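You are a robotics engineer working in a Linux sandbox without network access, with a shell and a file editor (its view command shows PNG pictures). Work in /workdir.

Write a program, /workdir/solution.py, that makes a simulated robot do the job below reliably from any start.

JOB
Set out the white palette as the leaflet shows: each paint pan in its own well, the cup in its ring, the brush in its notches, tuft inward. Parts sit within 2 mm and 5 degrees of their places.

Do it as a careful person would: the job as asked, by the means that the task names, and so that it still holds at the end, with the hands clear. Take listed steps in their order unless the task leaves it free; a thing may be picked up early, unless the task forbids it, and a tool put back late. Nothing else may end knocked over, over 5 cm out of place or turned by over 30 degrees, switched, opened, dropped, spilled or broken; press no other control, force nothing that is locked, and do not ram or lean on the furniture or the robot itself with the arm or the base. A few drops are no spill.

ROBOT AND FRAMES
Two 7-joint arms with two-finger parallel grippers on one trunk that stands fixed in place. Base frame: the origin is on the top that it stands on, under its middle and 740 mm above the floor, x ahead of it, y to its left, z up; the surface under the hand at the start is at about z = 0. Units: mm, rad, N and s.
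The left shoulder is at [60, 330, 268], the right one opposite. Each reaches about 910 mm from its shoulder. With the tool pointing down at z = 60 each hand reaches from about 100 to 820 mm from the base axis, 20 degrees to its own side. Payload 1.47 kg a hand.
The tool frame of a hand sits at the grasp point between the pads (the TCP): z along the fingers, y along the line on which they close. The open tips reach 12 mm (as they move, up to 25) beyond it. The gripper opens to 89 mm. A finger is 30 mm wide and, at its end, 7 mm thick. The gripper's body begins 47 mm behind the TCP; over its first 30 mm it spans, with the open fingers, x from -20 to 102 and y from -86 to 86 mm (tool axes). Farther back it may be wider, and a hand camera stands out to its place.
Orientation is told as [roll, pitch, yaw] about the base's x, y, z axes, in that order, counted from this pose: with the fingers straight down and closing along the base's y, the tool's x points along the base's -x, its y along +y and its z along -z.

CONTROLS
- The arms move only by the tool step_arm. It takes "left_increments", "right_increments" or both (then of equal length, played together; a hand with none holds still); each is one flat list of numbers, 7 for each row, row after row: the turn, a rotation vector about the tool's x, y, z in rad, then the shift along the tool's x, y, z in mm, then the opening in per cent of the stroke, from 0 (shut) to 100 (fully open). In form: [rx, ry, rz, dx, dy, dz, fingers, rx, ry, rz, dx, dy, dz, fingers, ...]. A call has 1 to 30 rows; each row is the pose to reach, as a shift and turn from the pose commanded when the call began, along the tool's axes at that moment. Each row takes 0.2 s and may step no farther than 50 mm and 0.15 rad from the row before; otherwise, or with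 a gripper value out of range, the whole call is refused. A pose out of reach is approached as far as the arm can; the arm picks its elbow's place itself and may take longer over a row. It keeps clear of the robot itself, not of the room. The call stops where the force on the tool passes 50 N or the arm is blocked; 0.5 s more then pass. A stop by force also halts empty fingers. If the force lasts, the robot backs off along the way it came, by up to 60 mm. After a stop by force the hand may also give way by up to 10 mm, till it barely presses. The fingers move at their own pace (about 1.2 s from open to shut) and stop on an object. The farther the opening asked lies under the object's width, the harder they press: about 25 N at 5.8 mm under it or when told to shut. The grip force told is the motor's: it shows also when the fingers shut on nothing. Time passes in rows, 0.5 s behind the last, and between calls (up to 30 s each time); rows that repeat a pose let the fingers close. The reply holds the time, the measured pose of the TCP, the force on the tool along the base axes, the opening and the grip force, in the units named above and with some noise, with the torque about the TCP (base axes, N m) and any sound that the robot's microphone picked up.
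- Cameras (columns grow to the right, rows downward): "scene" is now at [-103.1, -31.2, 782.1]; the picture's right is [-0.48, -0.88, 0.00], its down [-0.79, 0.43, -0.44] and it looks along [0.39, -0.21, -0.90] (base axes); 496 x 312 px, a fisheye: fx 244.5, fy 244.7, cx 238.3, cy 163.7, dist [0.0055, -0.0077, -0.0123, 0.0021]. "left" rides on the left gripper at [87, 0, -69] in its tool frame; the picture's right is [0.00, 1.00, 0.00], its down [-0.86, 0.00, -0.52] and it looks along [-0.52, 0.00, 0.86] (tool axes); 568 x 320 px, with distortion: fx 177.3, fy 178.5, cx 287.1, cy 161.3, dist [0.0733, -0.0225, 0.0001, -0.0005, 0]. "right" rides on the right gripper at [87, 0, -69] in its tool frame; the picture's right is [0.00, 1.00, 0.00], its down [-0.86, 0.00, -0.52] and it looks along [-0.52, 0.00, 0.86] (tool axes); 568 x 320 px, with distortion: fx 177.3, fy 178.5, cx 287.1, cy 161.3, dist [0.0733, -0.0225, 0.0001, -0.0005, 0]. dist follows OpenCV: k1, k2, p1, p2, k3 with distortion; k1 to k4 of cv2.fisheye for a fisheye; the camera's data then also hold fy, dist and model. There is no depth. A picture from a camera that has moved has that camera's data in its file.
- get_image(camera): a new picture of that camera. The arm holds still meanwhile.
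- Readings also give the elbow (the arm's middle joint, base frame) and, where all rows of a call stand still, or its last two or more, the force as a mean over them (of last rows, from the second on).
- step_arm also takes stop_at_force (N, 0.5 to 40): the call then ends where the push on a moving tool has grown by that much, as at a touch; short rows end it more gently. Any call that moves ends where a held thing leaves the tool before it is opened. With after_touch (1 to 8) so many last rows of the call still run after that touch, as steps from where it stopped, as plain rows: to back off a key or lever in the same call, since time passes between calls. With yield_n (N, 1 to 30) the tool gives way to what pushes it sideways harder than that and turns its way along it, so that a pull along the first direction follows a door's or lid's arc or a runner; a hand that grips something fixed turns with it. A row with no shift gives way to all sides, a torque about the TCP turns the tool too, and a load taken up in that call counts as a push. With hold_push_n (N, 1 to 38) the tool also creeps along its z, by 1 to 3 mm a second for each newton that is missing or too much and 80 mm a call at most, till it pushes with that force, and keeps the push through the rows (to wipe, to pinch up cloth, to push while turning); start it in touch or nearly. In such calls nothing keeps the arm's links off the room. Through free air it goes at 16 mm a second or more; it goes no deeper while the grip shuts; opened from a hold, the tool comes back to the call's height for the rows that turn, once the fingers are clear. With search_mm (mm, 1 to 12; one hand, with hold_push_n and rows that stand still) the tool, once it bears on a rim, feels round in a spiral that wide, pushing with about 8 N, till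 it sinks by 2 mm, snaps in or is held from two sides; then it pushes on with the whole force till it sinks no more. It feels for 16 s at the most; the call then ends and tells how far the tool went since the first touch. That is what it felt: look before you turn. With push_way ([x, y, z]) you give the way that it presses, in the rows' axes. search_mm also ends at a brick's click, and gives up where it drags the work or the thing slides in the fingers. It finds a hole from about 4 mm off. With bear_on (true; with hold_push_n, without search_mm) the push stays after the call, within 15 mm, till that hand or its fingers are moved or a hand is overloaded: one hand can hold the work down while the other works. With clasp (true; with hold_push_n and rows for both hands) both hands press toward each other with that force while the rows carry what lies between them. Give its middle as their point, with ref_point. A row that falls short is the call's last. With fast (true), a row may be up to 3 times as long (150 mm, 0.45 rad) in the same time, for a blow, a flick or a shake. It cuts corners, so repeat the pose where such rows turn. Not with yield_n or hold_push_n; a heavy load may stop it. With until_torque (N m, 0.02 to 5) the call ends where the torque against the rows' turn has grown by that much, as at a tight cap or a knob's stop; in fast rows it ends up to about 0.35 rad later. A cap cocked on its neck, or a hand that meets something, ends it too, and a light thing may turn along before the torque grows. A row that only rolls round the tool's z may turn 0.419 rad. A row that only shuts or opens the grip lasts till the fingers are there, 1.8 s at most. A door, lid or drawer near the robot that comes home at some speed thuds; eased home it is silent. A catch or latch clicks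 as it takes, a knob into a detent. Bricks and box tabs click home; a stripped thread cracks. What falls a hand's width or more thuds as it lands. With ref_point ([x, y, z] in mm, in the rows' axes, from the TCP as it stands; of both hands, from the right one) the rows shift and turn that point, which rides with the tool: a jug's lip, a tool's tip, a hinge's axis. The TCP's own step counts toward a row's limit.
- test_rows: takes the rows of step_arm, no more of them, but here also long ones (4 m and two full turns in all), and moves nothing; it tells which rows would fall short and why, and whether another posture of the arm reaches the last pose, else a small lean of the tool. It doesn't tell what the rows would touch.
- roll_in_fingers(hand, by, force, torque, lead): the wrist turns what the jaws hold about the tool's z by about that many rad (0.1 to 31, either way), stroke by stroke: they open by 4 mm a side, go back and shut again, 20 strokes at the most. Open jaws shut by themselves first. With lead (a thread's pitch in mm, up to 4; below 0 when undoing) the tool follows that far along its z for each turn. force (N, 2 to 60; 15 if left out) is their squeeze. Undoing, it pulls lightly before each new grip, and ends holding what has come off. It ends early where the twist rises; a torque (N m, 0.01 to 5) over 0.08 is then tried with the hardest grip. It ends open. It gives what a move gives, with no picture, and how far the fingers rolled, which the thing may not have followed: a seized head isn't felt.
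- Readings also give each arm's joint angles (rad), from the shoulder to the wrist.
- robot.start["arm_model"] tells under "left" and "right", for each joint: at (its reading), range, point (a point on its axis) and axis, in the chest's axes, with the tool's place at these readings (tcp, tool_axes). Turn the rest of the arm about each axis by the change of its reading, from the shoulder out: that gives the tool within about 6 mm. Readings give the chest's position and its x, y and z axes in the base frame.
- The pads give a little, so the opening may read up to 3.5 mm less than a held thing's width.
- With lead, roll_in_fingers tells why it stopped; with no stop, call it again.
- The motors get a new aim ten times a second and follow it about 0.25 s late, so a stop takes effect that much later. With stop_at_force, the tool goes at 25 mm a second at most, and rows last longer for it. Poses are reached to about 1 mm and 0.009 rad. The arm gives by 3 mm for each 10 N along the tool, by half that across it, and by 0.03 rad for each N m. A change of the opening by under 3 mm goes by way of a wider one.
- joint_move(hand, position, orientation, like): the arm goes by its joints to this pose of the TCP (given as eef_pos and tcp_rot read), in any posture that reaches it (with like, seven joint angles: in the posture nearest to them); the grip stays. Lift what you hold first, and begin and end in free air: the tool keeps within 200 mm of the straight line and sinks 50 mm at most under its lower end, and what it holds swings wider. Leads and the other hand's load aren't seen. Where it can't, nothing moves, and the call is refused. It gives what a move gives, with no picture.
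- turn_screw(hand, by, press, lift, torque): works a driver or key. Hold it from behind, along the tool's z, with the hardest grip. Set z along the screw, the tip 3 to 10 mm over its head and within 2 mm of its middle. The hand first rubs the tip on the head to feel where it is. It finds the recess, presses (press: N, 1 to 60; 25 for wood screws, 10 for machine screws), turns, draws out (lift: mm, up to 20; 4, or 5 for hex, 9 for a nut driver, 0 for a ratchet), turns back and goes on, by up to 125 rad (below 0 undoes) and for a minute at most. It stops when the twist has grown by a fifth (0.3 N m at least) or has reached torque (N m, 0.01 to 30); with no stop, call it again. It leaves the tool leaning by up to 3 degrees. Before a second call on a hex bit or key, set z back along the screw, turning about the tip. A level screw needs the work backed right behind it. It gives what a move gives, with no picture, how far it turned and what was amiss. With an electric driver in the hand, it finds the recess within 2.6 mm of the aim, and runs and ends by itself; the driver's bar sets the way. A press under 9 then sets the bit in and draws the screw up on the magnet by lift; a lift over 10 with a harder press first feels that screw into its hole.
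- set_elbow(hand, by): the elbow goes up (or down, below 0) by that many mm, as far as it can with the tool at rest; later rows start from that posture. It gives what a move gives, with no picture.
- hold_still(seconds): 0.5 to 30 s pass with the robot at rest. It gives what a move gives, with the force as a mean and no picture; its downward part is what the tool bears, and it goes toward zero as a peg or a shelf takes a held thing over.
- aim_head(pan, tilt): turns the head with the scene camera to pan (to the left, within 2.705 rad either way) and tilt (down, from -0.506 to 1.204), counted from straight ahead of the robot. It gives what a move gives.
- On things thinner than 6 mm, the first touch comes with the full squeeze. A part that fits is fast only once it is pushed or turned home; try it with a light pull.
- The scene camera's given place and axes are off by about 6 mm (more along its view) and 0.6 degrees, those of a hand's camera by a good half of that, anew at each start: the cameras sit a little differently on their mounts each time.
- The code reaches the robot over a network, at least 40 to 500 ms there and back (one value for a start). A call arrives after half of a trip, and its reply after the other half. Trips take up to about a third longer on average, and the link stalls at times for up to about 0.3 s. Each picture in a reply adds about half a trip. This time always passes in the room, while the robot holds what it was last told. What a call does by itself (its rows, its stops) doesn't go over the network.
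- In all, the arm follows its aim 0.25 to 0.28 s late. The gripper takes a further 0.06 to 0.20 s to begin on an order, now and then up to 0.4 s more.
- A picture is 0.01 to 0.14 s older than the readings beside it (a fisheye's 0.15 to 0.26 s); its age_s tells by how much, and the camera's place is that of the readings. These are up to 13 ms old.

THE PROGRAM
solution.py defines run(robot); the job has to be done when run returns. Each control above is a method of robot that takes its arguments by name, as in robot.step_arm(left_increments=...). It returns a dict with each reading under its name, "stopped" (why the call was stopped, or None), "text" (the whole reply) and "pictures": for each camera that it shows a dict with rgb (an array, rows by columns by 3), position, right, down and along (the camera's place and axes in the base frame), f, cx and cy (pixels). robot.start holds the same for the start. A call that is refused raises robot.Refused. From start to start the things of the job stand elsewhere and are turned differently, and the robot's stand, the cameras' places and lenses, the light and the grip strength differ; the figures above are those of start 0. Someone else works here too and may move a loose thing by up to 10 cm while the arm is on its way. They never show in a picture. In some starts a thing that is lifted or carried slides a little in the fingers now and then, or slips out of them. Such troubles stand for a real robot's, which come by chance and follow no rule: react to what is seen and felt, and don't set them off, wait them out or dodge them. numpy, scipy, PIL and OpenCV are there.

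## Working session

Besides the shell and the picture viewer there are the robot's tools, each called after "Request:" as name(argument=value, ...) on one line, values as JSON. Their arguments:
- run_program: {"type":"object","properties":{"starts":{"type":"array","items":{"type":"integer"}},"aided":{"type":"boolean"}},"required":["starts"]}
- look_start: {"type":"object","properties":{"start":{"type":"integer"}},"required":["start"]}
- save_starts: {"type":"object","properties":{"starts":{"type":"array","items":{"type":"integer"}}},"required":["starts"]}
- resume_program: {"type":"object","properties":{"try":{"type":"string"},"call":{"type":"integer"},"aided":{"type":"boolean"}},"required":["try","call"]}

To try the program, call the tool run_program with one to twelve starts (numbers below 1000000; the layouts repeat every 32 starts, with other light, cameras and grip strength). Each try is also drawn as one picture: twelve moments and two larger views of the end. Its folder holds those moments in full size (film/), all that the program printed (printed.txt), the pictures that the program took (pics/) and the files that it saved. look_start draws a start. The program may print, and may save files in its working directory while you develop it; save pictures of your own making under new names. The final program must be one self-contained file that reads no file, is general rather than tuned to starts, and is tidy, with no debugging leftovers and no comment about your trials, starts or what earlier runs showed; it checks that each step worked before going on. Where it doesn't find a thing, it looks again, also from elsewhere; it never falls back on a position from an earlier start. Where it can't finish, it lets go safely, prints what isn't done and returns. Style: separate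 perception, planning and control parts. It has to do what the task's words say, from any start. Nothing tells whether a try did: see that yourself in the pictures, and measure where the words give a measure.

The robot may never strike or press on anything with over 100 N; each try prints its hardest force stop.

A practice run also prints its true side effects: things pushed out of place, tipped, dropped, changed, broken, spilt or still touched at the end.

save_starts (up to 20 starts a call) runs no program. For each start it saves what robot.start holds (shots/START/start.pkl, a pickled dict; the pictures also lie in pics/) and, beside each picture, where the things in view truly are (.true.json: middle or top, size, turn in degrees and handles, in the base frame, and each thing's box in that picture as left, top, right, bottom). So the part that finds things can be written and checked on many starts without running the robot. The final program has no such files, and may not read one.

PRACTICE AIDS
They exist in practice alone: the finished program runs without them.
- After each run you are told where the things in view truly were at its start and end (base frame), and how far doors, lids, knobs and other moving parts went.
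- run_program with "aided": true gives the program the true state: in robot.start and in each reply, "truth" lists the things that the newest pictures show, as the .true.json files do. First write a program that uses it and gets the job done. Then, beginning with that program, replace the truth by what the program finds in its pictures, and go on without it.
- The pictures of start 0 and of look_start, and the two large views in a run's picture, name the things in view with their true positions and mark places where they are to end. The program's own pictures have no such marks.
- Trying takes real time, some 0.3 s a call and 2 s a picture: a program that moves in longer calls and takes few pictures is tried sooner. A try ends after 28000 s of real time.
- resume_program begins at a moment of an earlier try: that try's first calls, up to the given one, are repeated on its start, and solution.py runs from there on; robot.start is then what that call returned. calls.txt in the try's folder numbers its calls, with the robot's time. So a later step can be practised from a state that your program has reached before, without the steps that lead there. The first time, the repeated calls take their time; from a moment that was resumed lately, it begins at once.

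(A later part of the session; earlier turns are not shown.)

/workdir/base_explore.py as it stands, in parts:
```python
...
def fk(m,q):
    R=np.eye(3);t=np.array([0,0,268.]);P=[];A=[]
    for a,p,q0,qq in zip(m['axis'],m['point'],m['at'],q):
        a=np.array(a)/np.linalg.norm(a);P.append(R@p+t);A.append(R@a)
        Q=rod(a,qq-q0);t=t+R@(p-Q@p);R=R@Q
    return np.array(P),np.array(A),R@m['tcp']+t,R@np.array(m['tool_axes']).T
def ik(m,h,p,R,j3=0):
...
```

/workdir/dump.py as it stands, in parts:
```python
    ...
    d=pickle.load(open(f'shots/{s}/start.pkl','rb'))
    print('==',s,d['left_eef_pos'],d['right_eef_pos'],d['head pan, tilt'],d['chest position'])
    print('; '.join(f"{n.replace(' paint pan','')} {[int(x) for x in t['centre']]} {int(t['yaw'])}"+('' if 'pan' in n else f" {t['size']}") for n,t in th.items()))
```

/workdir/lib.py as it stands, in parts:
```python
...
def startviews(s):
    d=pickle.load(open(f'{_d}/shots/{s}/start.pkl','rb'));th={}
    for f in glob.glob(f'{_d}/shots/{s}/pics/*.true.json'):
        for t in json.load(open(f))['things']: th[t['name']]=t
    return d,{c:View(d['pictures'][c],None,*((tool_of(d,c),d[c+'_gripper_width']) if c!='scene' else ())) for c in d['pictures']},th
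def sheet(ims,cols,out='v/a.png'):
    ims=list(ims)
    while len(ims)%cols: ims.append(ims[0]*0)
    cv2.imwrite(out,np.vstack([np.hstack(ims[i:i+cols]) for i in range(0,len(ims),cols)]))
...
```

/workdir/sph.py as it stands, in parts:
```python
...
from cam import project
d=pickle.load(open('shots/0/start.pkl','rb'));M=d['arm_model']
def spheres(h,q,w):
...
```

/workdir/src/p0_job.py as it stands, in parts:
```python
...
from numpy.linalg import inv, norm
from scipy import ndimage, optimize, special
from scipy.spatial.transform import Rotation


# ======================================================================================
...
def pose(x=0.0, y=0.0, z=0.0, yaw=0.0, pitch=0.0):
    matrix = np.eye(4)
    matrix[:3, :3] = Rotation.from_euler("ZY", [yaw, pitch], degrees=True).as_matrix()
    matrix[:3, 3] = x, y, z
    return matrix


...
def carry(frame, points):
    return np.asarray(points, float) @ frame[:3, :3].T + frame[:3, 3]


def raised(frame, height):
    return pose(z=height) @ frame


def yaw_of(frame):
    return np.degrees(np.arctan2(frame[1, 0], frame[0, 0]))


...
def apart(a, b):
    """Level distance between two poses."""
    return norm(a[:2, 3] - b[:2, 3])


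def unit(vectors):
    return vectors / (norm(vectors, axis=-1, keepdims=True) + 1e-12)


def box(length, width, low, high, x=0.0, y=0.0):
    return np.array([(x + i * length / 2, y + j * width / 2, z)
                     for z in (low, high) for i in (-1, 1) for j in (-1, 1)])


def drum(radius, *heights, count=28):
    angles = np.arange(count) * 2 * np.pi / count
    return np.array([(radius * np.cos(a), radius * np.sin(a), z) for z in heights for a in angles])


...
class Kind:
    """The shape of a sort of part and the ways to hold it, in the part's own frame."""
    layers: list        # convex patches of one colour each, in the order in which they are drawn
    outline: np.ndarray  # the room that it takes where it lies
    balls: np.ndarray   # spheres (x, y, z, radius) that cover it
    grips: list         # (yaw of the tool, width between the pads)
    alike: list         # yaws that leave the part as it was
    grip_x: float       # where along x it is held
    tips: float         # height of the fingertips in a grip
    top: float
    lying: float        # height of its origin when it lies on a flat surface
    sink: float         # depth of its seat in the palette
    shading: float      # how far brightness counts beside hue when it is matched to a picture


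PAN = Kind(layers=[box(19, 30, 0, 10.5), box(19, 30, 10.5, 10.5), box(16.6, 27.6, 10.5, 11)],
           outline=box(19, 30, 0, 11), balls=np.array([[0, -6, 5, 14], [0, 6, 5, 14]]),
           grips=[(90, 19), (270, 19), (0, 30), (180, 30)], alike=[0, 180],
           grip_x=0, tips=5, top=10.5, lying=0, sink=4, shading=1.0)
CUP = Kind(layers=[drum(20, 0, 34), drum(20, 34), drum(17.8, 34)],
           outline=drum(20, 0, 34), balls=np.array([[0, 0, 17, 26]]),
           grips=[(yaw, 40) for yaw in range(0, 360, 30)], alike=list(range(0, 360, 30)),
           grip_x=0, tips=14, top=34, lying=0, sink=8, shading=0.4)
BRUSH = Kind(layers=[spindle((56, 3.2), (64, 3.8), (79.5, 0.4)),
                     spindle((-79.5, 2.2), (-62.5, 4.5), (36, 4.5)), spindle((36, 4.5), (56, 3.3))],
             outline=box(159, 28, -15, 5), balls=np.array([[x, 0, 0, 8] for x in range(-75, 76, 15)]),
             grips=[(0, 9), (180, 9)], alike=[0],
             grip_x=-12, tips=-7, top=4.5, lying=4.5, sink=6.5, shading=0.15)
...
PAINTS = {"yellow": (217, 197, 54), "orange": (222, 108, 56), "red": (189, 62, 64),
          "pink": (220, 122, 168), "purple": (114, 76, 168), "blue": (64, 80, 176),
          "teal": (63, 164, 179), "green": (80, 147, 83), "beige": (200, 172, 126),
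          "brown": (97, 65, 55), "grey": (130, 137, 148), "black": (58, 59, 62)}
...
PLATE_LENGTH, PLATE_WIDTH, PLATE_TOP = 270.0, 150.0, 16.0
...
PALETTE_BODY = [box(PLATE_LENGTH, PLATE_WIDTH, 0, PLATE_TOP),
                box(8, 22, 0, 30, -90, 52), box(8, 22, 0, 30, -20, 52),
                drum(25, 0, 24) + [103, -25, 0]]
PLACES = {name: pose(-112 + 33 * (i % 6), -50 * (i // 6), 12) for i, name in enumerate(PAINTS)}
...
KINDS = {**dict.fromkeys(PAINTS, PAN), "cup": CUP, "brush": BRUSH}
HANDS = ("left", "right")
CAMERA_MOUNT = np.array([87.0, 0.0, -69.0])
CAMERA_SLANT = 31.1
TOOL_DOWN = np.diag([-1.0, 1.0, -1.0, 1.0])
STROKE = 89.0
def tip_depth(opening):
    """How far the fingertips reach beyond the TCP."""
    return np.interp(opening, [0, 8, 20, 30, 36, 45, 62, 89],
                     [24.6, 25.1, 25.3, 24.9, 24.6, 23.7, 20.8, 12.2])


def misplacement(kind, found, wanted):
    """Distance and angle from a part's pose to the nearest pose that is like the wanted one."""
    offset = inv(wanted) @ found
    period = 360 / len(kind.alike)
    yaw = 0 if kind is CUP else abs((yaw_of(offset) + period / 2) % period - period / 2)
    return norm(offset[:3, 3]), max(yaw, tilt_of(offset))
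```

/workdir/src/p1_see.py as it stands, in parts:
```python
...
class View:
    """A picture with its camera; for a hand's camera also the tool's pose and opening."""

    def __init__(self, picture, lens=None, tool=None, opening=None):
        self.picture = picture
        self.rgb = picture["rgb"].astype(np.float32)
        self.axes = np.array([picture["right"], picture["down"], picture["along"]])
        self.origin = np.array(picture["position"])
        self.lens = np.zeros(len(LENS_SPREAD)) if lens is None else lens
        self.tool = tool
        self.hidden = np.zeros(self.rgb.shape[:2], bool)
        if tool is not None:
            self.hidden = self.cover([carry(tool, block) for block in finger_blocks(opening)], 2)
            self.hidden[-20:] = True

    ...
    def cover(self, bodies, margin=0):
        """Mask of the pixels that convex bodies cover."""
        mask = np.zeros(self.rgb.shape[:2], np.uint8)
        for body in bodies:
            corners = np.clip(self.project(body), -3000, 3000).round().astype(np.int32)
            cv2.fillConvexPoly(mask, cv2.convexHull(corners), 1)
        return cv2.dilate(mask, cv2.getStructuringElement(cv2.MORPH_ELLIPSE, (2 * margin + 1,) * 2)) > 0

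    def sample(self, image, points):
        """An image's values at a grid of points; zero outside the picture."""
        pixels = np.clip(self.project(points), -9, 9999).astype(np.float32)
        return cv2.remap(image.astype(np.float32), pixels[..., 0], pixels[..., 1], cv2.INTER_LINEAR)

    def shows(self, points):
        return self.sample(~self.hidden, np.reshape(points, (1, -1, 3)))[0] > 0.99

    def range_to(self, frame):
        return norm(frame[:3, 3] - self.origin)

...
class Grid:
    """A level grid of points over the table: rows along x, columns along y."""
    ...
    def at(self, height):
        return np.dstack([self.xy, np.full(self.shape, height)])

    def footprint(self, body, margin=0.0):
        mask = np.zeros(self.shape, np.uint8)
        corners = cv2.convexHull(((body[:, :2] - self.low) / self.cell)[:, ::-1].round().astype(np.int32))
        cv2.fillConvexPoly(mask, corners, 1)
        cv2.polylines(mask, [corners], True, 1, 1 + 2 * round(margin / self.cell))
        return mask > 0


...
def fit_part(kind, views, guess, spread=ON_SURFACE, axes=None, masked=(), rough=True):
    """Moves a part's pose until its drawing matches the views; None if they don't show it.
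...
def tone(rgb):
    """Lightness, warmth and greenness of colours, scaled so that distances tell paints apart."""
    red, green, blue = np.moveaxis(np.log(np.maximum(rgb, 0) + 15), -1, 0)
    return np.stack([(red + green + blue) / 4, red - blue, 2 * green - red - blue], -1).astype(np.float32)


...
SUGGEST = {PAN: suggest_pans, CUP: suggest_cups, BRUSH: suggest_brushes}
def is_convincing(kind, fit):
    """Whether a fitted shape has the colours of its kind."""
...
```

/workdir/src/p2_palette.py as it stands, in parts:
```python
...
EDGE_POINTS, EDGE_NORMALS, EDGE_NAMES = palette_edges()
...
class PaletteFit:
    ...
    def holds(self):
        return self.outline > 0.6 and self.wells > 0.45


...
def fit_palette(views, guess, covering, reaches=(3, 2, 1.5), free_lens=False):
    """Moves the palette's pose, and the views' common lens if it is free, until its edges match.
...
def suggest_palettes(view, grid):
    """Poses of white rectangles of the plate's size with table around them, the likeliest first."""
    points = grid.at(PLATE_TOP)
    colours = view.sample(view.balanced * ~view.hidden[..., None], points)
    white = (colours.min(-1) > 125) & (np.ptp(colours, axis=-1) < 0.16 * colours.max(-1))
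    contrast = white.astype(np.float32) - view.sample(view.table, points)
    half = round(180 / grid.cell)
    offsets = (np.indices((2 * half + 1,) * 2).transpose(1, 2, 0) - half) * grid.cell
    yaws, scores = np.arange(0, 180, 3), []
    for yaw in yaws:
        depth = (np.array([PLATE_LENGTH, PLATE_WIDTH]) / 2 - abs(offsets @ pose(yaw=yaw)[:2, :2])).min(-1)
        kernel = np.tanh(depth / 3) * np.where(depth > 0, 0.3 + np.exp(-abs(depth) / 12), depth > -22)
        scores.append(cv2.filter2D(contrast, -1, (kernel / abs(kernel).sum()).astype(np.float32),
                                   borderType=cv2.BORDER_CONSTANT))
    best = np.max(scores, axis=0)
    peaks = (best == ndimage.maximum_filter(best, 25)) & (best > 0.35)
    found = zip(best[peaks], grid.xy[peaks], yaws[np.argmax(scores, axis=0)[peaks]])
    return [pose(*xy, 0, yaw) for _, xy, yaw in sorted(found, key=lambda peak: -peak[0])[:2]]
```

View /workdir/v/a.png

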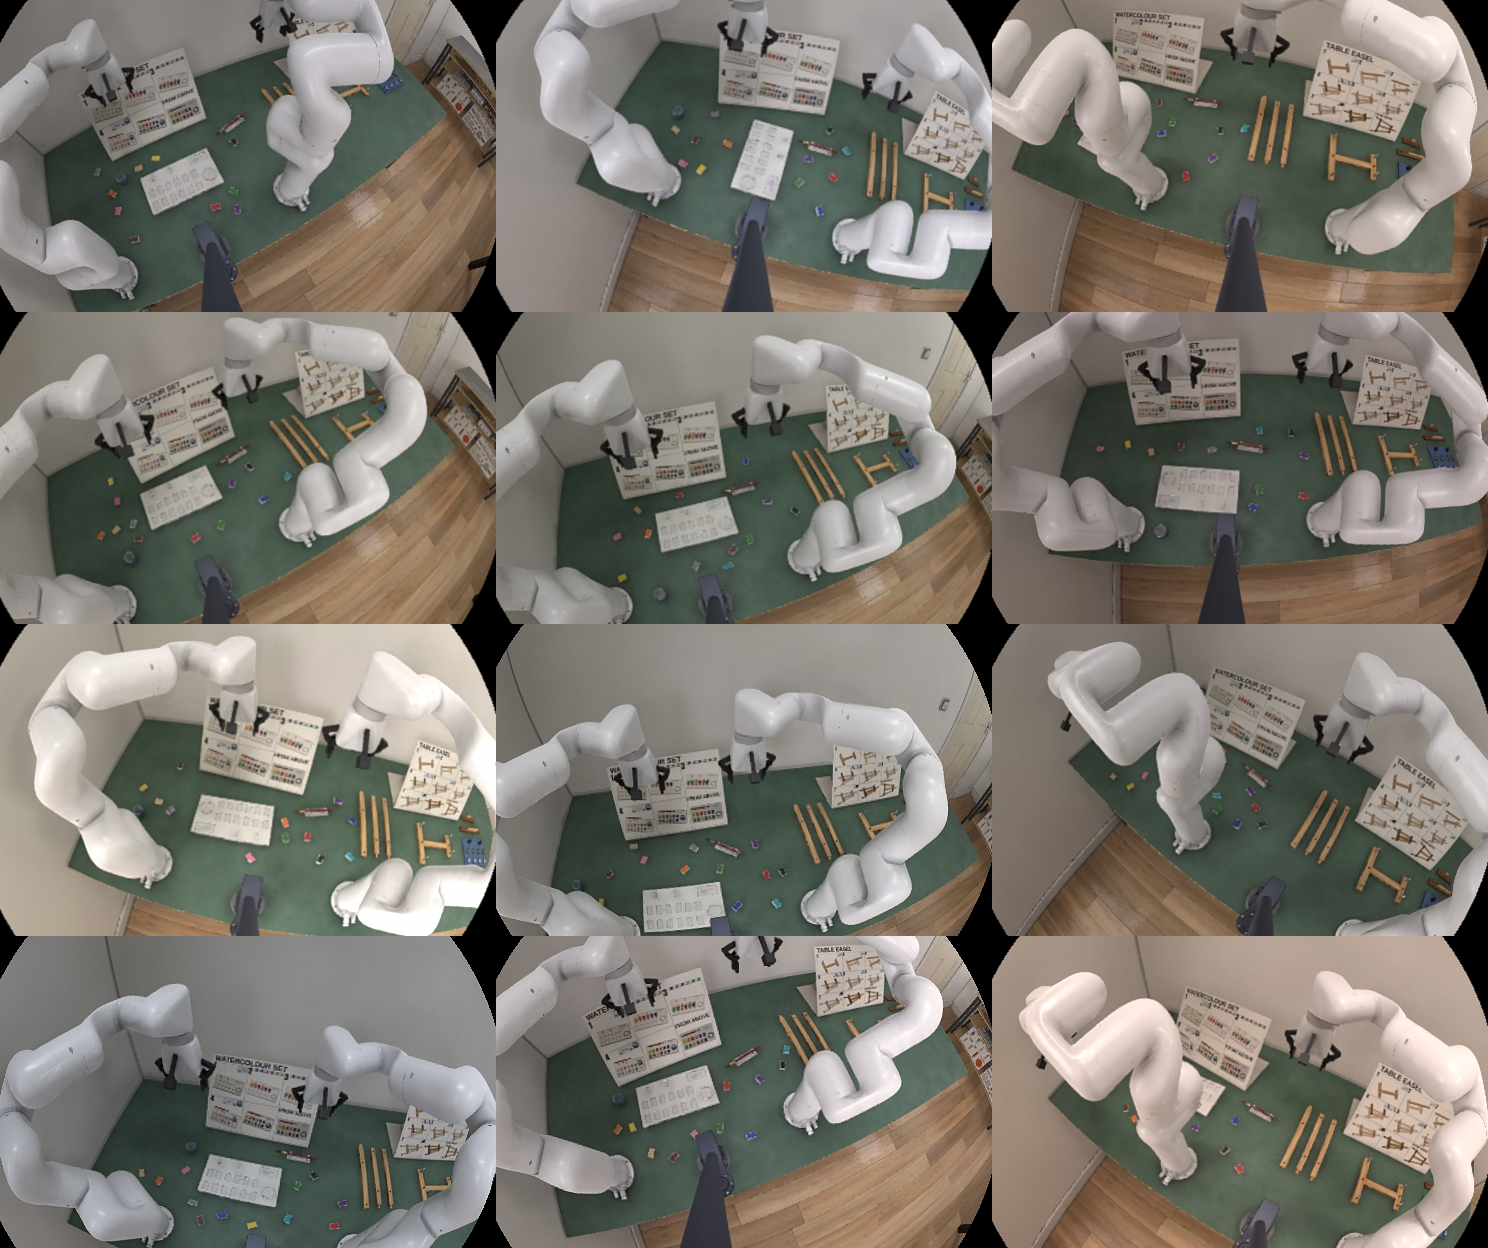

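```bash
cd /workdir; python - <<'EOF'
import re
p='src/p0_job.py';s=open(p).read()
s=s.replace("from scipy import ndimage, optimize, special\n","from scipy import ndimage, optimize, special\nfrom scipy.sparse.csgraph import dijkstra\nfrom scipy.spatial.distance import cdist\n")
s=s.replace("grip_x=0, tips=5, top=10.5","grip_x=0, tips=5.5, top=10.5")
s=s.replace('''    shading: float      # how far brightness counts beside hue when it is matched to a picture
''','''    shading: float      # how far brightness counts beside hue when it is matched to a picture

    def body(self, frame):
        return carry(frame, np.vstack(self.layers))
''')
s=s[:s.index("def misplacement")]+'''def turned_like(kind, found, wanted):
    """Of the poses that a part's symmetry makes the same, the one nearest to the wanted one."""
    yaw = yaw_of(inv(found) @ wanted)
    period = 360 / len(kind.alike)
    return found @ pose(yaw=yaw if kind is CUP else period * round(yaw / period))


def difference(a, b):
    """Distance and angle between two poses."""
    offset = inv(a) @ b
    return norm(offset[:3, 3]), np.degrees(Rotation.from_matrix(offset[:3, :3]).magnitude())


def is_near(a, b, distance, angle):
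    return all(np.less(difference(a, b), (distance, angle)))


'''
open(p,'w').write(s)
p='src/p1_see.py';s=open(p).read()
s=s.replace('''    """A picture with its camera; for a hand's camera also the tool's pose and opening."""

    def __init__(self, picture, lens=None, tool=None, opening=None):''','''    """A picture with its camera; for a hand's camera also the tool's pose, its opening and its load."""

    def __init__(self, picture, lens=None, tool=None, opening=None, load=()):''')
s=s.replace("        self.tool = tool\n","        self.tool, self.load = tool, list(load)\n")
s=s.replace('''    def range_to(self, frame):''','''    def table_share(self, points):
        return self.sample(self.table, np.reshape(points, (1, -1, 3))).mean()

    def surroundings(self, reach, cell):
        """A grid over the table below the camera."""
        return Grid(self.origin[:2] - reach, self.origin[:2] + reach, cell)

    def range_to(self, frame):''')
s=s.replace('''    def footprint(self''','''    def read(self, values, points):
        """The values of the cells under points."""
        cells = np.clip(((points[..., :2] - self.low) / self.cell).round().astype(int), 0, np.array(self.shape) - 1)
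        return values[cells[..., 0], cells[..., 1]]

    def footprint(self''')
open(p,'w').write(s)
p='src/p2_palette.py';s=open(p).read()
s=s.replace("self.outline > 0.6 and self.wells > 0.45","self.outline > 0.7 and self.wells > 0.5")
s=s.replace("key=lambda peak: -peak[0])[:2]]","key=lambda peak: -peak[0])]")
open(p,'w').write(s)
EOF
cat > src/p3_scene.py <<'EOF'
# ---- The room and what lies in it ----------------------------------------------------

FAR = 80.0
DIRECTIONS = np.array([pose(yaw=yaw, pitch=-rise)[:3, 0] for rise in (-25, 0, 20, 45, 70)
                       for yaw in np.arange(0, 360, 22.5)] + [[0, 0, 1], [0, 0, -1]])


class Solid:
    """A convex obstacle, held as the planes that enclose it."""

    def __init__(self, corners, frame=np.eye(4)):
        corners = carry(frame, corners)
        self.normals = DIRECTIONS @ frame[:3, :3].T
        self.offsets = (corners @ self.normals.T).max(axis=0)
        self.low, self.high = corners.min(axis=0), corners.max(axis=0)


def gaps(solids, balls):
    """How far each sphere (x, y, z, radius) is from the nearest solid, up to FAR."""
    centres, radii = balls.reshape(-1, 4)[:, :3], balls.reshape(-1, 4)[:, 3]
    lows, highs = centres.T - radii - FAR, centres.T + radii + FAR
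    result = np.full(len(radii), FAR)
    for solid in solids:
        near = np.flatnonzero((lows < solid.high[:, None]).all(axis=0) & (highs > solid.low[:, None]).all(axis=0))
        outside = (centres[near] @ solid.normals.T - solid.offsets).max(axis=1)
        result[near] = np.minimum(result[near], outside - radii[near])
    return result.reshape(balls.shape[:-1])


TABLE = Solid(box(4000, 4000, -50, 0))
HEAD_POST = [Solid(drum(48, 0, 25)), Solid(box(76, 56, 0, 290)), Solid(drum(90, 720, 880), pose(-120)),
             Solid(np.vstack([box(76, 56, 230, 290), box(60, 56, 720, 720, x=-120)]))]
LEAFLET_HEIGHT, LEAFLET_LEAN, LEAFLETS_BEYOND = 272.0, 96.0, 300.0


class Room:
    """The walls and the standing leaflets, judged by where the bare table has been seen."""

    def __init__(self):
        self.grid = Grid((-200, -1000), (950, 1400), 5)
        self.bare = np.zeros(self.grid.shape, bool)
        self.flat = np.zeros(self.grid.shape, bool)
        self.tall = self.back = self.left = self.solids = None

    def add(self, view):
        points = self.grid.at(0)
        table = cv2.morphologyEx(view.table.astype(np.uint8), cv2.MORPH_CLOSE, np.ones((2, 2)))
        table = cv2.erode(table, cv2.getStructuringElement(cv2.MORPH_ELLIPSE, (7, 7)))
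        self.bare |= (view.sample(table, points) > 0.99) & (unit(view.origin - points)[..., 2] > 0.45)
        self.rebuild()

    def rebuild(self):
        x, y = self.grid.xy[:, 0, 0], self.grid.xy[0, :, 1]
        table = ndimage.binary_opening(self.bare, np.ones((4, 4)))
        self.back, self.left = x[table.any(axis=1)].max() - 5, y[table.any(axis=0)].max() - 5
        unknown = ndimage.binary_opening(~(self.bare | self.flat), np.ones((15, 15)))
        self.tall = unknown & (x > LEAFLETS_BEYOND)[:, None]
        self.solids = [Solid(box(200, 4000, -50, 2000, x=self.back + 100)),
                       Solid(box(4000, 200, -50, 2000, y=self.left + 100))]
        fronts = x[self.tall.argmax(axis=0)].reshape(-1, 6).min(axis=1) - 5
        feet = ndimage.minimum_filter1d(np.where(y[::6] < self.left - 30, fronts, self.back), 3)
        for side, front, foot in zip(y[::6], fronts, feet):
            if side < self.left - 30 and front < self.back - 60:
                ridge = max(front, foot + LEAFLET_LEAN)
                step = LEAFLET_HEIGHT * np.clip((front - foot) / LEAFLET_LEAN, 0, 1)
                section = [(front, 0), (front, step), (ridge, LEAFLET_HEIGHT), (self.back, LEAFLET_HEIGHT), (self.back, 0)]
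                self.solids.append(Solid([(a, side + b, z) for a, z in section for b in (-4, 29)]))

    def is_open(self, frame):
        """Whether a place lies on the table and clear of the leaflets."""
        return frame[0, 3] < self.back and frame[1, 3] < self.left and not self.grid.read(self.tall, frame[:3, 3])


BRUSH_REST = 15.0


@dataclass(eq=False)
class Thing:
    """A loose part."""
    kind: Kind
    pose: np.ndarray
    seen_from: float = np.inf                       # range of the view that gave the pose
    tones: list = field(default_factory=list)       # of a pan's paint, one for each sighting

    @property
    def body(self):
        return self.kind.body(self.pose)


class Scene:
    """All that is known of the room, the palette and the parts."""

    def __init__(self):
        self.room = Room()
        self.palette = None
        self.things = []
        self.seated = set()

    def place(self, name):
        return self.palette @ PLACES[name]

    def is_over_palette(self, frame, margin=0.0):
        if self.palette is None:
            return False
        offset = (inv(self.palette) @ frame)[:2, 3]
        return all(abs(offset) < np.array([PLATE_LENGTH, PLATE_WIDTH]) / 2 + margin)

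    def solids(self, without=None):
        """The low obstacles: the palette and the parts."""
        solids = [Solid(thing.kind.outline, thing.pose) for thing in self.things if thing is not without]
        if self.palette is not None:
            solids += [Solid(body, self.palette) for body in PALETTE_BODY]
            solids += [Solid(np.vstack(KINDS[name].layers), self.place(name)) for name in self.seated]
        return solids

    def covering(self, view, frame):
        """The bodies that may hide the edges of the palette, were it at this pose."""
        return ([carry(frame, body) for body in PALETTE_BODY[1:]] + [thing.body for thing in self.things]
                + [KINDS[name].body(frame @ PLACES[name]) for name in self.seated] + view.load)

    def move_palette(self, frame):
        self.palette = frame
        self.room.flat |= self.room.grid.footprint(carry(frame, PALETTE_BODY[0]), 10)
        self.room.rebuild()

    def find_palette(self, view, free_lens=False):
        """Looks for the palette all over a view."""
        guesses = [guess for guess in suggest_palettes(view, view.surroundings(450, 4))
                   if guess[0, 3] < self.room.back - 180 and guess[1, 3] < self.room.left - 60]
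        fits = [fit_palette([view], guess @ pose(yaw=yaw), self.covering, (8, 6, 4, 3, 2, 1.5), free_lens)
                for guess in guesses[:4] for yaw in (0, 180)]
        fits = [fit for fit in fits if fit.holds and fit.doubt < (9 if free_lens else 1)]
        if fits:
            self.move_palette(max(fits, key=lambda fit: fit.wells).pose)
        return bool(fits)

    def follow_palette(self, view):
        """Takes the palette's pose from a calibrated view; tells whether the view gave it."""
        if view.shows(carry(self.palette, EDGE_POINTS)).mean() < 0.2:
            return False
        fit = fit_palette([view], self.palette, self.covering)
        if not fit.holds:
            return self.find_palette(view)
        if fit.doubt < 0.3:
            self.move_palette(fit.pose)
        return fit.doubt < 0.3

    def find_parts(self, view, on_palette=False):
        """Drops the things that a view shows to be gone, and notes those that it shows."""
        self.things = [thing for thing in self.things if not self.is_gone(thing, view)]
        grid = view.surroundings(340, 2)
        for kind in (CUP, BRUSH, PAN):
            height = PLATE_TOP + kind.lying if on_palette else BRUSH_REST if kind is BRUSH else 0
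            fits = []
            for guess in SUGGEST[kind](view, grid, height):
                if self.is_over_palette(guess) == on_palette and self.is_worth_fitting(kind, guess, view):
                    fit = fit_part(kind, [view], guess, masked=view.load)
                    fits += [fit] if is_convincing(kind, fit) else []
            fits.sort(key=lambda fit: -fit.score)
            for fit in fits if kind is PAN else fits[:1]:
                self.note(kind, fit, view)

    @staticmethod
    def is_gone(thing, view):
        points = carry(thing.pose, box(16, 6, thing.kind.top / 2, thing.kind.top))
        return view.range_to(thing.pose) < 520 and view.table_share(points) > 0.9

    def is_worth_fitting(self, kind, guess, view):
        top = carry(guess, [0, 0, kind.top])
        if view.range_to(guess) > 520 or unit(view.origin - top)[2] < 0.45 or not self.room.is_open(guess):
            return False
        if not view.shows(kind.body(guess)).mean() > 0.7:
            return False
        if not self.is_over_palette(guess) and view.table_share(carry(guess, drum(40, 0))) < 0.2:
            return False
        others = [carry(thing.pose, thing.kind.outline) for thing in self.things if thing.kind not in (kind, PAN)]
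        others += [KINDS[name].body(self.place(name)) for name in self.seated]
        return not view.sample(view.cover(others + view.load), top[None, None])[0, 0]

    def note(self, kind, fit, view):
        """Merges a sighting with the thing that is known there."""
        known = [thing for thing in self.things if thing.kind is kind and apart(thing.pose, fit.pose) < 18]
        thing = known[0] if known else Thing(kind, fit.pose)
        self.things = [other for other in self.things if other not in known] + [thing]
        if view.range_to(fit.pose) < max(1.2 * thing.seen_from, 260):
            thing.pose, thing.seen_from = turned_like(kind, fit.pose, thing.pose), view.range_to(fit.pose)
        thing.tones.append(tone(fit.colours[-1]))

    def named(self):
        """The loose things by name; each paint goes to one pan at most."""
        names = [name for name in PAINTS if name not in self.seated]
        pans = [thing for thing in self.things if thing.kind is PAN]
        result = {}
        if names and pans:
            tones = [np.median(pan.tones, axis=0) for pan in pans]
            distances = cdist(tone(np.array([PAINTS[name] for name in names])), tones)
            costs = np.minimum(distances, 0.5) + [0.04 / len(pan.tones) for pan in pans]
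            result = {names[i]: pans[j] for i, j in zip(*optimize.linear_sum_assignment(costs))
                      if distances[i, j] < min(0.5, distances[:, j].min() + 0.12)}
        for name in ("cup", "brush"):
            fitting = [thing for thing in self.things if thing.kind is KINDS[name]]
            if fitting and name not in self.seated:
                result[name] = max(fitting, key=lambda thing: len(thing.tones))
        return result


EOF
cat > src/p4_plan.py <<'EOF'
# ======================================================================================
# Planning
# ======================================================================================

SWIVELS = (0.0, 0.45, 0.9, -0.45, -0.9)
LEANS = (0, 12, -12, 25, -25, 35, 45, 55)
HOVER = 55.0            # height of the hand over a grip while it travels and looks
APPROACH_PLAY = 14.0    # how much wider than a part the fingers are when they come
RELEASE_PLAY = 6.0      # and when they leave


def finger_balls(opening):
    """Spheres that cover the fingers, in the tool's frame."""
    inner, tip = opening / 2, tip_depth(opening)
    balls = [(x, inner + 3.5, tip - back, 3.8) for x in (-12, -4, 4, 12) for back in (3.5, 12)]
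    balls += [(x, inner + 6, tip - back, 7) for x in (-9, 0, 9) for back in (24, 38)]
    return np.vstack([balls, np.array(balls) * [1, -1, 1, 1]])


def gripper_balls(opening):
    """Spheres that cover the knuckles, the gripper's body and the camera."""
    return np.array([(0, side * y, z, radius) for side in (-1, 1)
                     for y, z, radius in [(opening / 2 + 14, -36, 17), (opening / 4 + 32, -62, 24), (20, -105, 40)]]
                    + [(87, 0, -72, 22), (55, 0, -100, 18)])


def carry_balls(frames, balls):
    """Spheres moved by each of several frames."""
    centres = balls[:, :3] @ frames[:, :3, :3].transpose(0, 2, 1) + frames[:, None, :3, 3]
    return np.dstack([centres, np.broadcast_to(balls[:, 3], centres.shape[:2])])


def ball_gaps(balls, others):
    """The least distance between two sets of spheres, for each posture."""
    distances = norm(balls[..., :, None, :3] - others[..., None, :, :3], axis=-1)
    return (distances - balls[..., :, None, 3] - others[..., None, :, 3]).min(axis=(-1, -2))


class Arm:
    """Kinematics and shape of one arm; its methods take many postures at once."""

    def __init__(self, hand, start):
        model = start["arm_model"][hand]
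        chest, tool = np.eye(4), np.eye(4)
        chest[:3, :3], chest[:3, 3] = np.transpose(start["chest axes"]), start["chest position"]
        tool[:3, :3], tool[:3, 3] = np.transpose(model["tool_axes"]), model["tcp"]
        self.side = 1 if hand == "left" else -1
        self.at, self.range = np.array(model["at"]), np.array(model["range"])
        self.points, self.axes = carry(chest, model["point"]), unit(np.array(model["axis"])) @ chest[:3, :3].T
        self.tool = chest @ tool
        self.base = self.points[0] * [1, 1, 0]
        self.flange = Solid(drum(64, 0, 22) + self.base)
        self.link_of, self.shape = self.model_balls()

    def model_balls(self):
        """Spheres that cover the links in the model's posture, and the link of each."""
        _, shoulder, upper_end, elbow, wrist, _, flange = self.points
        across_shoulder, across_elbow, across_wrist = self.axes[[1, 3, 5]] * self.side
        upper, down = unit(upper_end - shoulder), self.tool[:3, 2]
        fore = self.axes[4] * np.sign(self.axes[4] @ (wrist - elbow))
        links = [[(self.base + [0, 0, z], 55) for z in (40, 85, 130, 175, 220)],
                 [(shoulder + 5 * across_shoulder, 62)],
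                 [(shoulder - 62 * across_shoulder, 58), (shoulder + 70 * upper - 45 * across_shoulder, 55),
                  (shoulder + 140 * upper, 55), (shoulder + 210 * upper, 50)],
                 [(elbow, 55)],
                 [(elbow + 55 * across_elbow, 50), (wrist - 282 * fore + 35 * across_elbow, 48), (wrist - 222 * fore, 48)],
                 [(wrist - 162 * fore, 46), (wrist - 102 * fore, 44), (wrist - 45 * fore - 20 * across_wrist, 38),
                  (wrist - 35 * across_wrist, 42)],
                 [(wrist + 30 * across_wrist, 42), *[(flange - back * down, 45) for back in (95, 45, 0)]]]
        return (np.array([index for index, link in enumerate(links) for _ in link]),
                np.array([(*centre, radius) for link in links for centre, radius in link]))

    def motions(self, joints):
        """How each link has moved from the model's posture: postures x 8 x 4 x 4."""
        turns = Rotation.from_rotvec(((joints - self.at)[..., None] * self.axes).reshape(-1, 3)).as_matrix()
        motions = np.tile(np.eye(4), (len(joints), 8, 1, 1))
        motions[:, 1:, :3, :3] = turns.reshape(-1, 7, 3, 3)
        motions[:, 1:, :3, 3] = self.points - np.einsum("njab,jb->nja", motions[:, 1:, :3, :3], self.points)
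        for link in range(2, 8):
            motions[:, link] = motions[:, link - 1] @ motions[:, link]
        return motions

    def tools(self, joints):
        return self.motions(joints)[:, 7] @ self.tool

    def balls(self, joints, opening):
        """Spheres on the links, then on the gripper without its fingers."""
        motions = self.motions(joints)
        links = np.einsum("nmab,mb->nma", motions[:, self.link_of, :3], np.c_[self.shape[:, :3], np.ones(len(self.shape))])
        links = np.dstack([links, np.broadcast_to(self.shape[:, 3], links.shape[:2])])
        return np.hstack([links, carry_balls(motions[:, 7] @ self.tool, gripper_balls(opening))])

    def own_gaps(self, balls):
        """How far wrist and gripper keep from the arm's column and upper part."""
        return ball_gaps(balls[:, np.searchsorted(self.link_of, 6):], balls[:, :np.searchsorted(self.link_of, 3)])

    def refine(self, tools, joints, rounds=14):
        """Postures near the given ones that reach the tool poses with the third joint kept; NaN for none."""
        joints = np.array(joints, float)
        for _ in range(rounds):
            motions = self.motions(joints)
            reached = motions[:, 7] @ self.tool
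            axes = np.einsum("njab,jb->nja", motions[:, :7, :3, :3], self.axes)
            points = np.einsum("njab,jb->nja", motions[:, :7, :3, :3], self.points) + motions[:, :7, :3, 3]
            slopes = np.dstack([np.cross(axes, reached[:, None, :3, 3] - points), 200 * axes])
            slopes[:, 2] = 0
            turn = Rotation.from_matrix(tools[:, :3, :3] @ reached[:, :3, :3].transpose(0, 2, 1)).as_rotvec()
            error = np.hstack([tools[:, :3, 3] - reached[:, :3, 3], 200 * turn])
            step = (slopes @ np.linalg.solve(slopes.transpose(0, 2, 1) @ slopes + 30 * np.eye(6), error[..., None]))[..., 0]
            joints += step / np.maximum(1, abs(step).max(axis=1, keepdims=True) / 0.5)
        joints[:, 6] = (joints[:, 6] + np.pi) % (2 * np.pi) - np.pi
        return joints, (norm(error, axis=1) < 1) & (self.slack(joints) > 0.1) & (joints[:, 3] < 2.45)

    def slack(self, joints):
        return np.minimum(joints - self.range[:, 0], self.range[:, 1] - joints).min(axis=1)

    def postures(self, tools):
        """For each tool pose a posture at each swivel of the elbow, and whether it reaches the pose."""
        wrists = tools[:, :3, 3] - 247 * tools[:, :3, 2] - self.base
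        azimuths = np.arctan2(wrists[:, 1], wrists[:, 0])
        yaws = np.arctan2(tools[:, 0, 1], -tools[:, 1, 1])
        seeds = np.tile([0, 0.1, 0, 1.3, 0, 1.2, 0.0], (len(tools), 1))
        seeds[:, 0], seeds[:, 6] = -self.side * azimuths, -self.side * (azimuths - yaws)
        found = {0.0: self.refine(tools, seeds)}
        for swivel in SWIVELS[1:]:
            step = np.sign(swivel) * SWIVELS[1]
            found[swivel] = self.refine(tools, found[swivel - step][0] + [-step, 0, step, 0, 0, 0, 0], 9)
        return tuple(np.stack(values, axis=1) for values in zip(*found.values()))

    def over_table(self, radius, azimuth, height):
        """An upright tool pose about the arm's base with the wrist in the middle of its range."""
        return pose(*self.base, azimuth) @ pose(radius, 0, height, 180) @ TOOL_DOWN


@dataclass
class Stance:
    """A pose of a tool with the posture that holds it."""
    hand: str
    tool: np.ndarray
    joints: np.ndarray
    cost: float = 0.0


@dataclass
class Grip:
    """A way to hold a part, and the stances above where it is taken and where it is put."""
    width: float
    hold: np.ndarray        # the tool's pose in the part's frame
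    take: Stance
    put: Stance
    goal: np.ndarray

    @property
    def cost(self):
        return self.take.cost + self.put.cost


def holding(kind, yaw, width, lean, tips):
    """The tool's pose in a part's frame, with the lowest corner of the fingers at the height tips."""
    tool = pose(yaw=yaw, pitch=lean) @ TOOL_DOWN
    downhill = np.sign(lean)
    corner = carry(tool, [-15 * downhill, 0, tip_depth(width)])
    ahead = carry(pose(yaw=yaw), [downhill * np.interp(abs(lean), [0, 12, 25, 45, 55], [15, 8, 3.4, 0, -1]), 0, 0])
    tool[:3, 3] = np.array([kind.grip_x, 0, tips - 0.7 * abs(downhill)]) + ahead - corner
    return tool


def looking(target, distance, yaw, elevation):
    """The tool's pose at which its camera looks at a point."""
    tool = pose(yaw=yaw, pitch=elevation - 90 + CAMERA_SLANT) @ TOOL_DOWN
    sight = np.array([-np.sin(np.radians(CAMERA_SLANT)), 0, np.cos(np.radians(CAMERA_SLANT))])
    tool[:3, 3] = target - carry(tool, CAMERA_MOUNT + distance * sight)
    return tool


def crowding(gap, least, scale):
    """The cost of a gap: endless below the least one, and fading beyond it."""
    return np.where(gap < least, np.inf, 4 * np.exp(-np.maximum(gap - least, 0) / scale))


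class Planner:
    """Chooses hands, grips, postures and routes that keep clear of all that is known."""

    def __init__(self, start, scene):
        self.scene = scene
        self.arms = {hand: Arm(hand, start) for hand in HANDS}
        self.failed = []    # (hand, tool pose) that the robot could not take up

    @staticmethod
    def other(hand):
        return HANDS[1 - HANDS.index(hand)]

    def arm_gaps(self, hand, balls, low):
        """How far an arm's moving spheres keep from the room, the low obstacles and the arm itself."""
        arm = self.arms[hand]
        moving = balls[:, np.searchsorted(arm.link_of, 2):]
        fixed = gaps(self.scene.room.solids + HEAD_POST + [TABLE] + low, moving).min(axis=1)
        return np.minimum(fixed, arm.own_gaps(balls))

    def rests(self, hand):
        """Stances in which a hand can wait, high over the table."""
        arm = self.arms[hand]
        tools = np.array([arm.over_table(radius, azimuth * arm.side, 370)
                          for azimuth in (0, 35, 70, 105, -30) for radius in (300, 200)])
        joints, valid = arm.postures(tools)
        pairs = np.argwhere(valid & (np.abs(SWIVELS) != SWIVELS[1]))
        clear = self.arm_gaps(hand, arm.balls(joints[tuple(pairs.T)], STROKE), [])
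        return [Stance(hand, tools[i], joints[i, j], 0.05 * i + abs(SWIVELS[j]) + float(crowding(gap, 0, 20)))
                for (i, j), gap in zip(pairs, clear) if gap >= min(30, clear.max())]

    def stances(self, hand, tools, opening, lift=0.0, without=None, floor=0.0):
        """For each tool pose the best stance, lift above it; its cost is endless if there is none.

        The fingers may touch what is no higher than the floor, and the thing named as without.
        """
        arm, other = self.arms[hand], self.arms[self.other(hand)]
        low = self.scene.solids(without) + [arm.flange, other.flange]
        near_fingers = [solid for solid in low + self.scene.room.solids + HEAD_POST if solid.high[2] > floor + 1]
        tool_costs = crowding(gaps(near_fingers, carry_balls(tools, finger_balls(opening))).min(axis=1), 0.5, 2.5)
        tool_costs[[any(failed == hand and is_near(tool, pose_, 8, 8) for failed, pose_ in self.failed)
                    for tool in raised(tools, lift)]] = np.inf
        joints, valid = arm.postures(tools)
        rows, columns = np.nonzero(valid & np.isfinite(tool_costs)[:, None])
        costs = np.full(valid.shape, np.inf)
        if len(rows):
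            below = joints[rows, columns]
            above, reached = arm.refine(raised(tools[rows], lift), below, 6)
            waiting = other.balls(np.array([rest.joints for rest in self.rests(self.other(hand))]), STROKE)
            balls = [arm.balls(postures, opening) for postures in (below, above)]
            gap = np.minimum(*[self.arm_gaps(hand, spheres, low) for spheres in balls])
            gap = np.minimum(gap, np.max([ball_gaps(balls[0][:, -14:], spheres[:12]) for spheres in waiting], axis=0))
            costs[rows, columns] = (crowding(gap, 5, 12) + crowding(arm.slack(below), 0, 0.08)
                                    + crowding(abs(below[:, 5]), 0, 0.1) + crowding(2.45 - below[:, 3], 0, 0.1) / 4
                                    + np.where(reached & (abs(above - below).max(axis=1) < 0.8), 0, np.inf))
            joints[rows, columns] = above
        costs += tool_costs[:, None] + 0.6 * np.abs(SWIVELS)
        return [Stance(hand, raised(tool, lift), joints[i, j], costs[i, j])
                for i, (tool, j) in enumerate(zip(tools, costs.argmin(axis=1)))]

    def viewpoints(self, hand, target, distances, elevations, opening=STROKE):
        """The stances from which a hand's camera looks at a point, the easiest first."""
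        tools = np.array([looking(target, distance, yaw, elevation) for distance in distances
                          for elevation in elevations for yaw in range(0, 360, 30)])
        stances = self.stances(hand, tools[tools[:, 2, 3] > 95], opening)
        return sorted((stance for stance in stances if stance.cost < 3), key=lambda stance: stance.cost)

    def surface_under(self, frame):
        return PLATE_TOP if self.scene.is_over_palette(frame) else 0.0

    def takes(self, hand, thing, holds, width):
        floor = self.surface_under(thing.pose)
        play = APPROACH_PLAY if floor == 0 else RELEASE_PLAY
        stances = self.stances(hand, thing.pose @ holds, width + play, HOVER, thing, floor)
        if floor == 0 and thing.kind is not BRUSH:
            room = self.scene.room
            landings = carry_balls(thing.pose @ holds, finger_balls(width + play + 8))
            for stance, bare in zip(stances, room.grid.read(room.bare, landings)):
                stance.cost += 1 - bare.mean()
        return stances

    def puts(self, hand, kind, goal, holds, width, without=None):
        """For each hold the best stance over a goal, with the goal turned as that stance needs it."""
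        goals = [goal @ pose(yaw=yaw) for yaw in kind.alike]
        tools = np.array([turned @ hold for hold in holds for turned in goals])
        stances = self.stances(hand, tools, width + RELEASE_PLAY, HOVER, without, self.surface_under(goal))
        return [min(zip(stances[i:i + len(goals)], goals), key=lambda pair: pair[0].cost)
                for i in range(0, len(stances), len(goals))]

    def grip(self, thing, goal, hands):
        """The best way to bring a thing to a goal in one go, or None."""
        kind, options = thing.kind, []
        tips = max(kind.tips, self.surface_under(thing.pose) + 1.5 - thing.pose[2, 3],
                   self.surface_under(goal) + 1.5 - goal[2, 3])
        for hand, (yaw, width) in itertools.product(hands, kind.grips):
            holds = np.array([holding(kind, yaw, width, lean, tips) for lean in LEANS])
            takes = self.takes(hand, thing, (np.array([pose(yaw=turn) for turn in kind.alike])[:, None] @ holds).reshape(-1, 4, 4), width)
            if min(take.cost for take in takes) == np.inf:
                continue
            for i, (put, turned) in enumerate(self.puts(hand, kind, goal, holds, width, thing)):
                turn, take = min(zip(kind.alike, takes[i::len(LEANS)]), key=lambda pair: pair[1].cost)
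                take.cost += max(LEANS[i] / 12, -LEANS[i] / 8)
                options.append(Grip(width, pose(yaw=turn) @ holds[i], take, put, turned @ pose(yaw=-turn)))
        return min((option for option in options if option.cost < np.inf), key=lambda option: option.cost, default=None)

    def free_spots(self, kind, near):
        """Poses on the bare table with room around them, those near a point first."""
        room, grid = self.scene.room, Grid((140, -500), (460, 900), 40)
        points = grid.at(0).reshape(-1, 3)
        space = np.minimum(room.grid.read(ndimage.distance_transform_edt(room.bare) * room.grid.cell, points),
                           gaps(self.scene.solids(), np.c_[points, np.zeros(len(points))]))
        for arm in self.arms.values():
            space[norm(points - arm.base, axis=1) < 240] = 0
        points, space = points[space > 35], space[space > 35]
        order = np.argsort(norm(points[:, :2] - near[:2, 3], axis=1) - 5 * space)
        spots = [pose(*points[i, :2], kind.lying, yaw) for i in order[:12]
                 for yaw in {PAN: (0, 45), CUP: (0,), BRUSH: range(0, 360, 45)}[kind]]
        solids = self.scene.solids() + room.solids
        return [spot for spot in spots if room.grid.read(room.bare, kind.body(spot)).all()
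                and gaps(solids, carry_balls(spot[None], kind.balls)).min() > 10]

    def relay(self, thing, goal, hands):
        """A grip that brings a thing to a spot from which one of the hands can bring it to the goal."""
        for spot in self.free_spots(thing.kind, goal)[:16]:
            second = self.grip(Thing(thing.kind, spot), goal, hands)
            first = second and self.grip(thing, spot, HANDS)
            if first:
                return first
        return None

    def clearance(self, hand, joints, opening, load, others):
        """For postures of a travelling arm, the gap to all things, the other arm's spheres included."""
        arm = self.arms[hand]
        low = self.scene.solids() + [arm.flange for arm in self.arms.values()]
        balls = arm.balls(joints, opening)
        ends = carry_balls(arm.tools(joints), np.vstack([finger_balls(opening)[::2], load]))
        return np.min([self.arm_gaps(hand, balls, low), ball_gaps(np.hstack([balls, ends]), others) - 10,
                       ball_gaps(ends, balls[:, :np.searchsorted(arm.link_of, 3)]),
                       gaps(self.scene.room.solids + HEAD_POST + low + [raised_table], ends).min(axis=1)], axis=0)

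    def route(self, hand, start, goal, opening, load, others):
        """Postures to pass on the way from one to another, and the least gap on that way."""
        arm = self.arms[hand]
        wanted = min(18.0, self.clearance(hand, np.array([start, goal]), opening, load, others).min() - 2)

        def least_gaps(pairs):
            ways = [np.linspace(a, b, 3 + int(abs(b - a).max() / 0.15 + abs(b - a)[:4].max() / 0.07)) for a, b in pairs]
            gap = self.clearance(hand, np.vstack(ways), opening, load, others)
            return np.minimum.reduceat(gap, np.cumsum([0] + [len(way) for way in ways[:-1]]))

        direct = least_gaps([(start, goal)])[0]
        if direct >= wanted:
            return [goal], direct
        nodes = np.vstack([start, goal, self.stopovers(arm, start), self.stopovers(arm, goal)])
        pairs = np.array(list(itertools.combinations(range(len(nodes)), 2)))
        gap = np.full((len(nodes),) * 2, np.inf)
        gap[tuple(pairs.T)] = gap[tuple(pairs.T[::-1])] = least_gaps(nodes[pairs])
        heights = arm.tools(nodes)[:, 2, 3]
        lengths = 0.3 + cdist(nodes, nodes) + np.maximum.outer(heights, heights) / 150 + np.maximum(wanted - gap, 0) ** 2
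        previous, way = dijkstra(lengths, indices=0, return_predecessors=True)[1], [1]
        while way[0]:
            way.insert(0, previous[way[0]])
        return list(nodes[way[1:]]), gap[way[:-1], way[1:]].min()

    @staticmethod
    def stopovers(arm, joints):
        """Postures higher up, and nearer to the middle of the arm's reach, with the tool turned the same."""
        tool = arm.tools(joints[None])[0]
        outward = (tool[:3, 3] - arm.base) * [1, 1, 0]
        tools = np.array([pose(*(unit(outward) * radius - outward)) @ raised(tool, rise)
                          for radius in (norm(outward), 310) for rise in (30, 110, max(370 - tool[2, 3], 0))])
        postures, valid = arm.refine(tools, np.tile(joints, (len(tools), 1)))
        postures = postures[valid & (abs(postures - joints)[:, 6] < 2)]
        folded = [[joints[0] + joints[2], -0.5, 0, 1.2, 0, 1.7, joints[6]]]
        return np.vstack([postures, folded])


raised_table = Solid(box(4000, 4000, -50, 20))


EOF
python - <<'EOF'
p='/workdir/src/p0_job.py';s=open(p).read()
s=s.replace("grips=[(90, 19), (270, 19), (0, 30), (180, 30)]","grips=[(90, 19), (0, 30)]").replace("grips=[(yaw, 40) for yaw in range(0, 360, 30)]","grips=[(0, 40)]")
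open(p,'w').write(s)
EOF
cat > t_room.py <<'EOF'
from lib import *
ims=[]
def truth_scene(s):
    d,V,th=startviews(s);sc=Scene()
    for v in V.values(): sc.room.add(v)
    return d,V,th,sc
if __name__=='__main__':
  for s in range(16):
    d,V,th,sc=truth_scene(s);r=sc.room
    ok=[sc.find_palette(V[h],True) for h in HANDS]
    im=np.zeros(r.grid.shape+(3,),np.uint8);im[r.bare]=(0,160,0);im[r.tall]=(0,0,120)
    g=gaps(r.solids,np.dstack([r.grid.at(5),np.zeros(r.grid.shape)]));im[g<0,0]=200
    for n,t in th.items():
        if 'leaflet' in n or 'sheet' in n: 
            b=carry(pose(*t['centre'][:2],0,t['yaw']),box(*t['size'][:2],0,0));cv2.polylines(im,[cv2.convexHull(np.int32(((b[:,:2]-r.grid.low)/5)[:,::-1]))],1,(255,255,255))
    ims.append(im[::-1,::-1]);print(s,r.back,r.left,ok,None if sc.palette is None else (sc.palette[:2,3]-th['watercolour palette']['centre'][:2]).round())
  sheet(ims,3)
EOF
python t_room.py
```

```text
0 715 570 [False, False] None
1 710 640 [True, True] [0. 1.]
2 710 1070 [True, False] [-9. -2.]
3 710 575 [True, True] [ -1. -16.]
4 710 575 [True, True] [-9. -3.]
5 705 665 [False, False] None
6 715 670 [True, True] [-4.  5.]
7 715 670 [False, False] None
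8 705 1060 [True, False] [-3.  5.]
9 710 660 [True, True] [ 3. -2.]
10 665 615 [False, True] [-4.  0.]
11 715 1060 [True, False] [-5. -8.]
12 710 660 [True, True] [-7. -0.]
13 705 615 [True, True] [-3. -7.]
14 715 460 [True, True] [-5.  3.]
15 715 560 [True, True] [-5. -2.]
```

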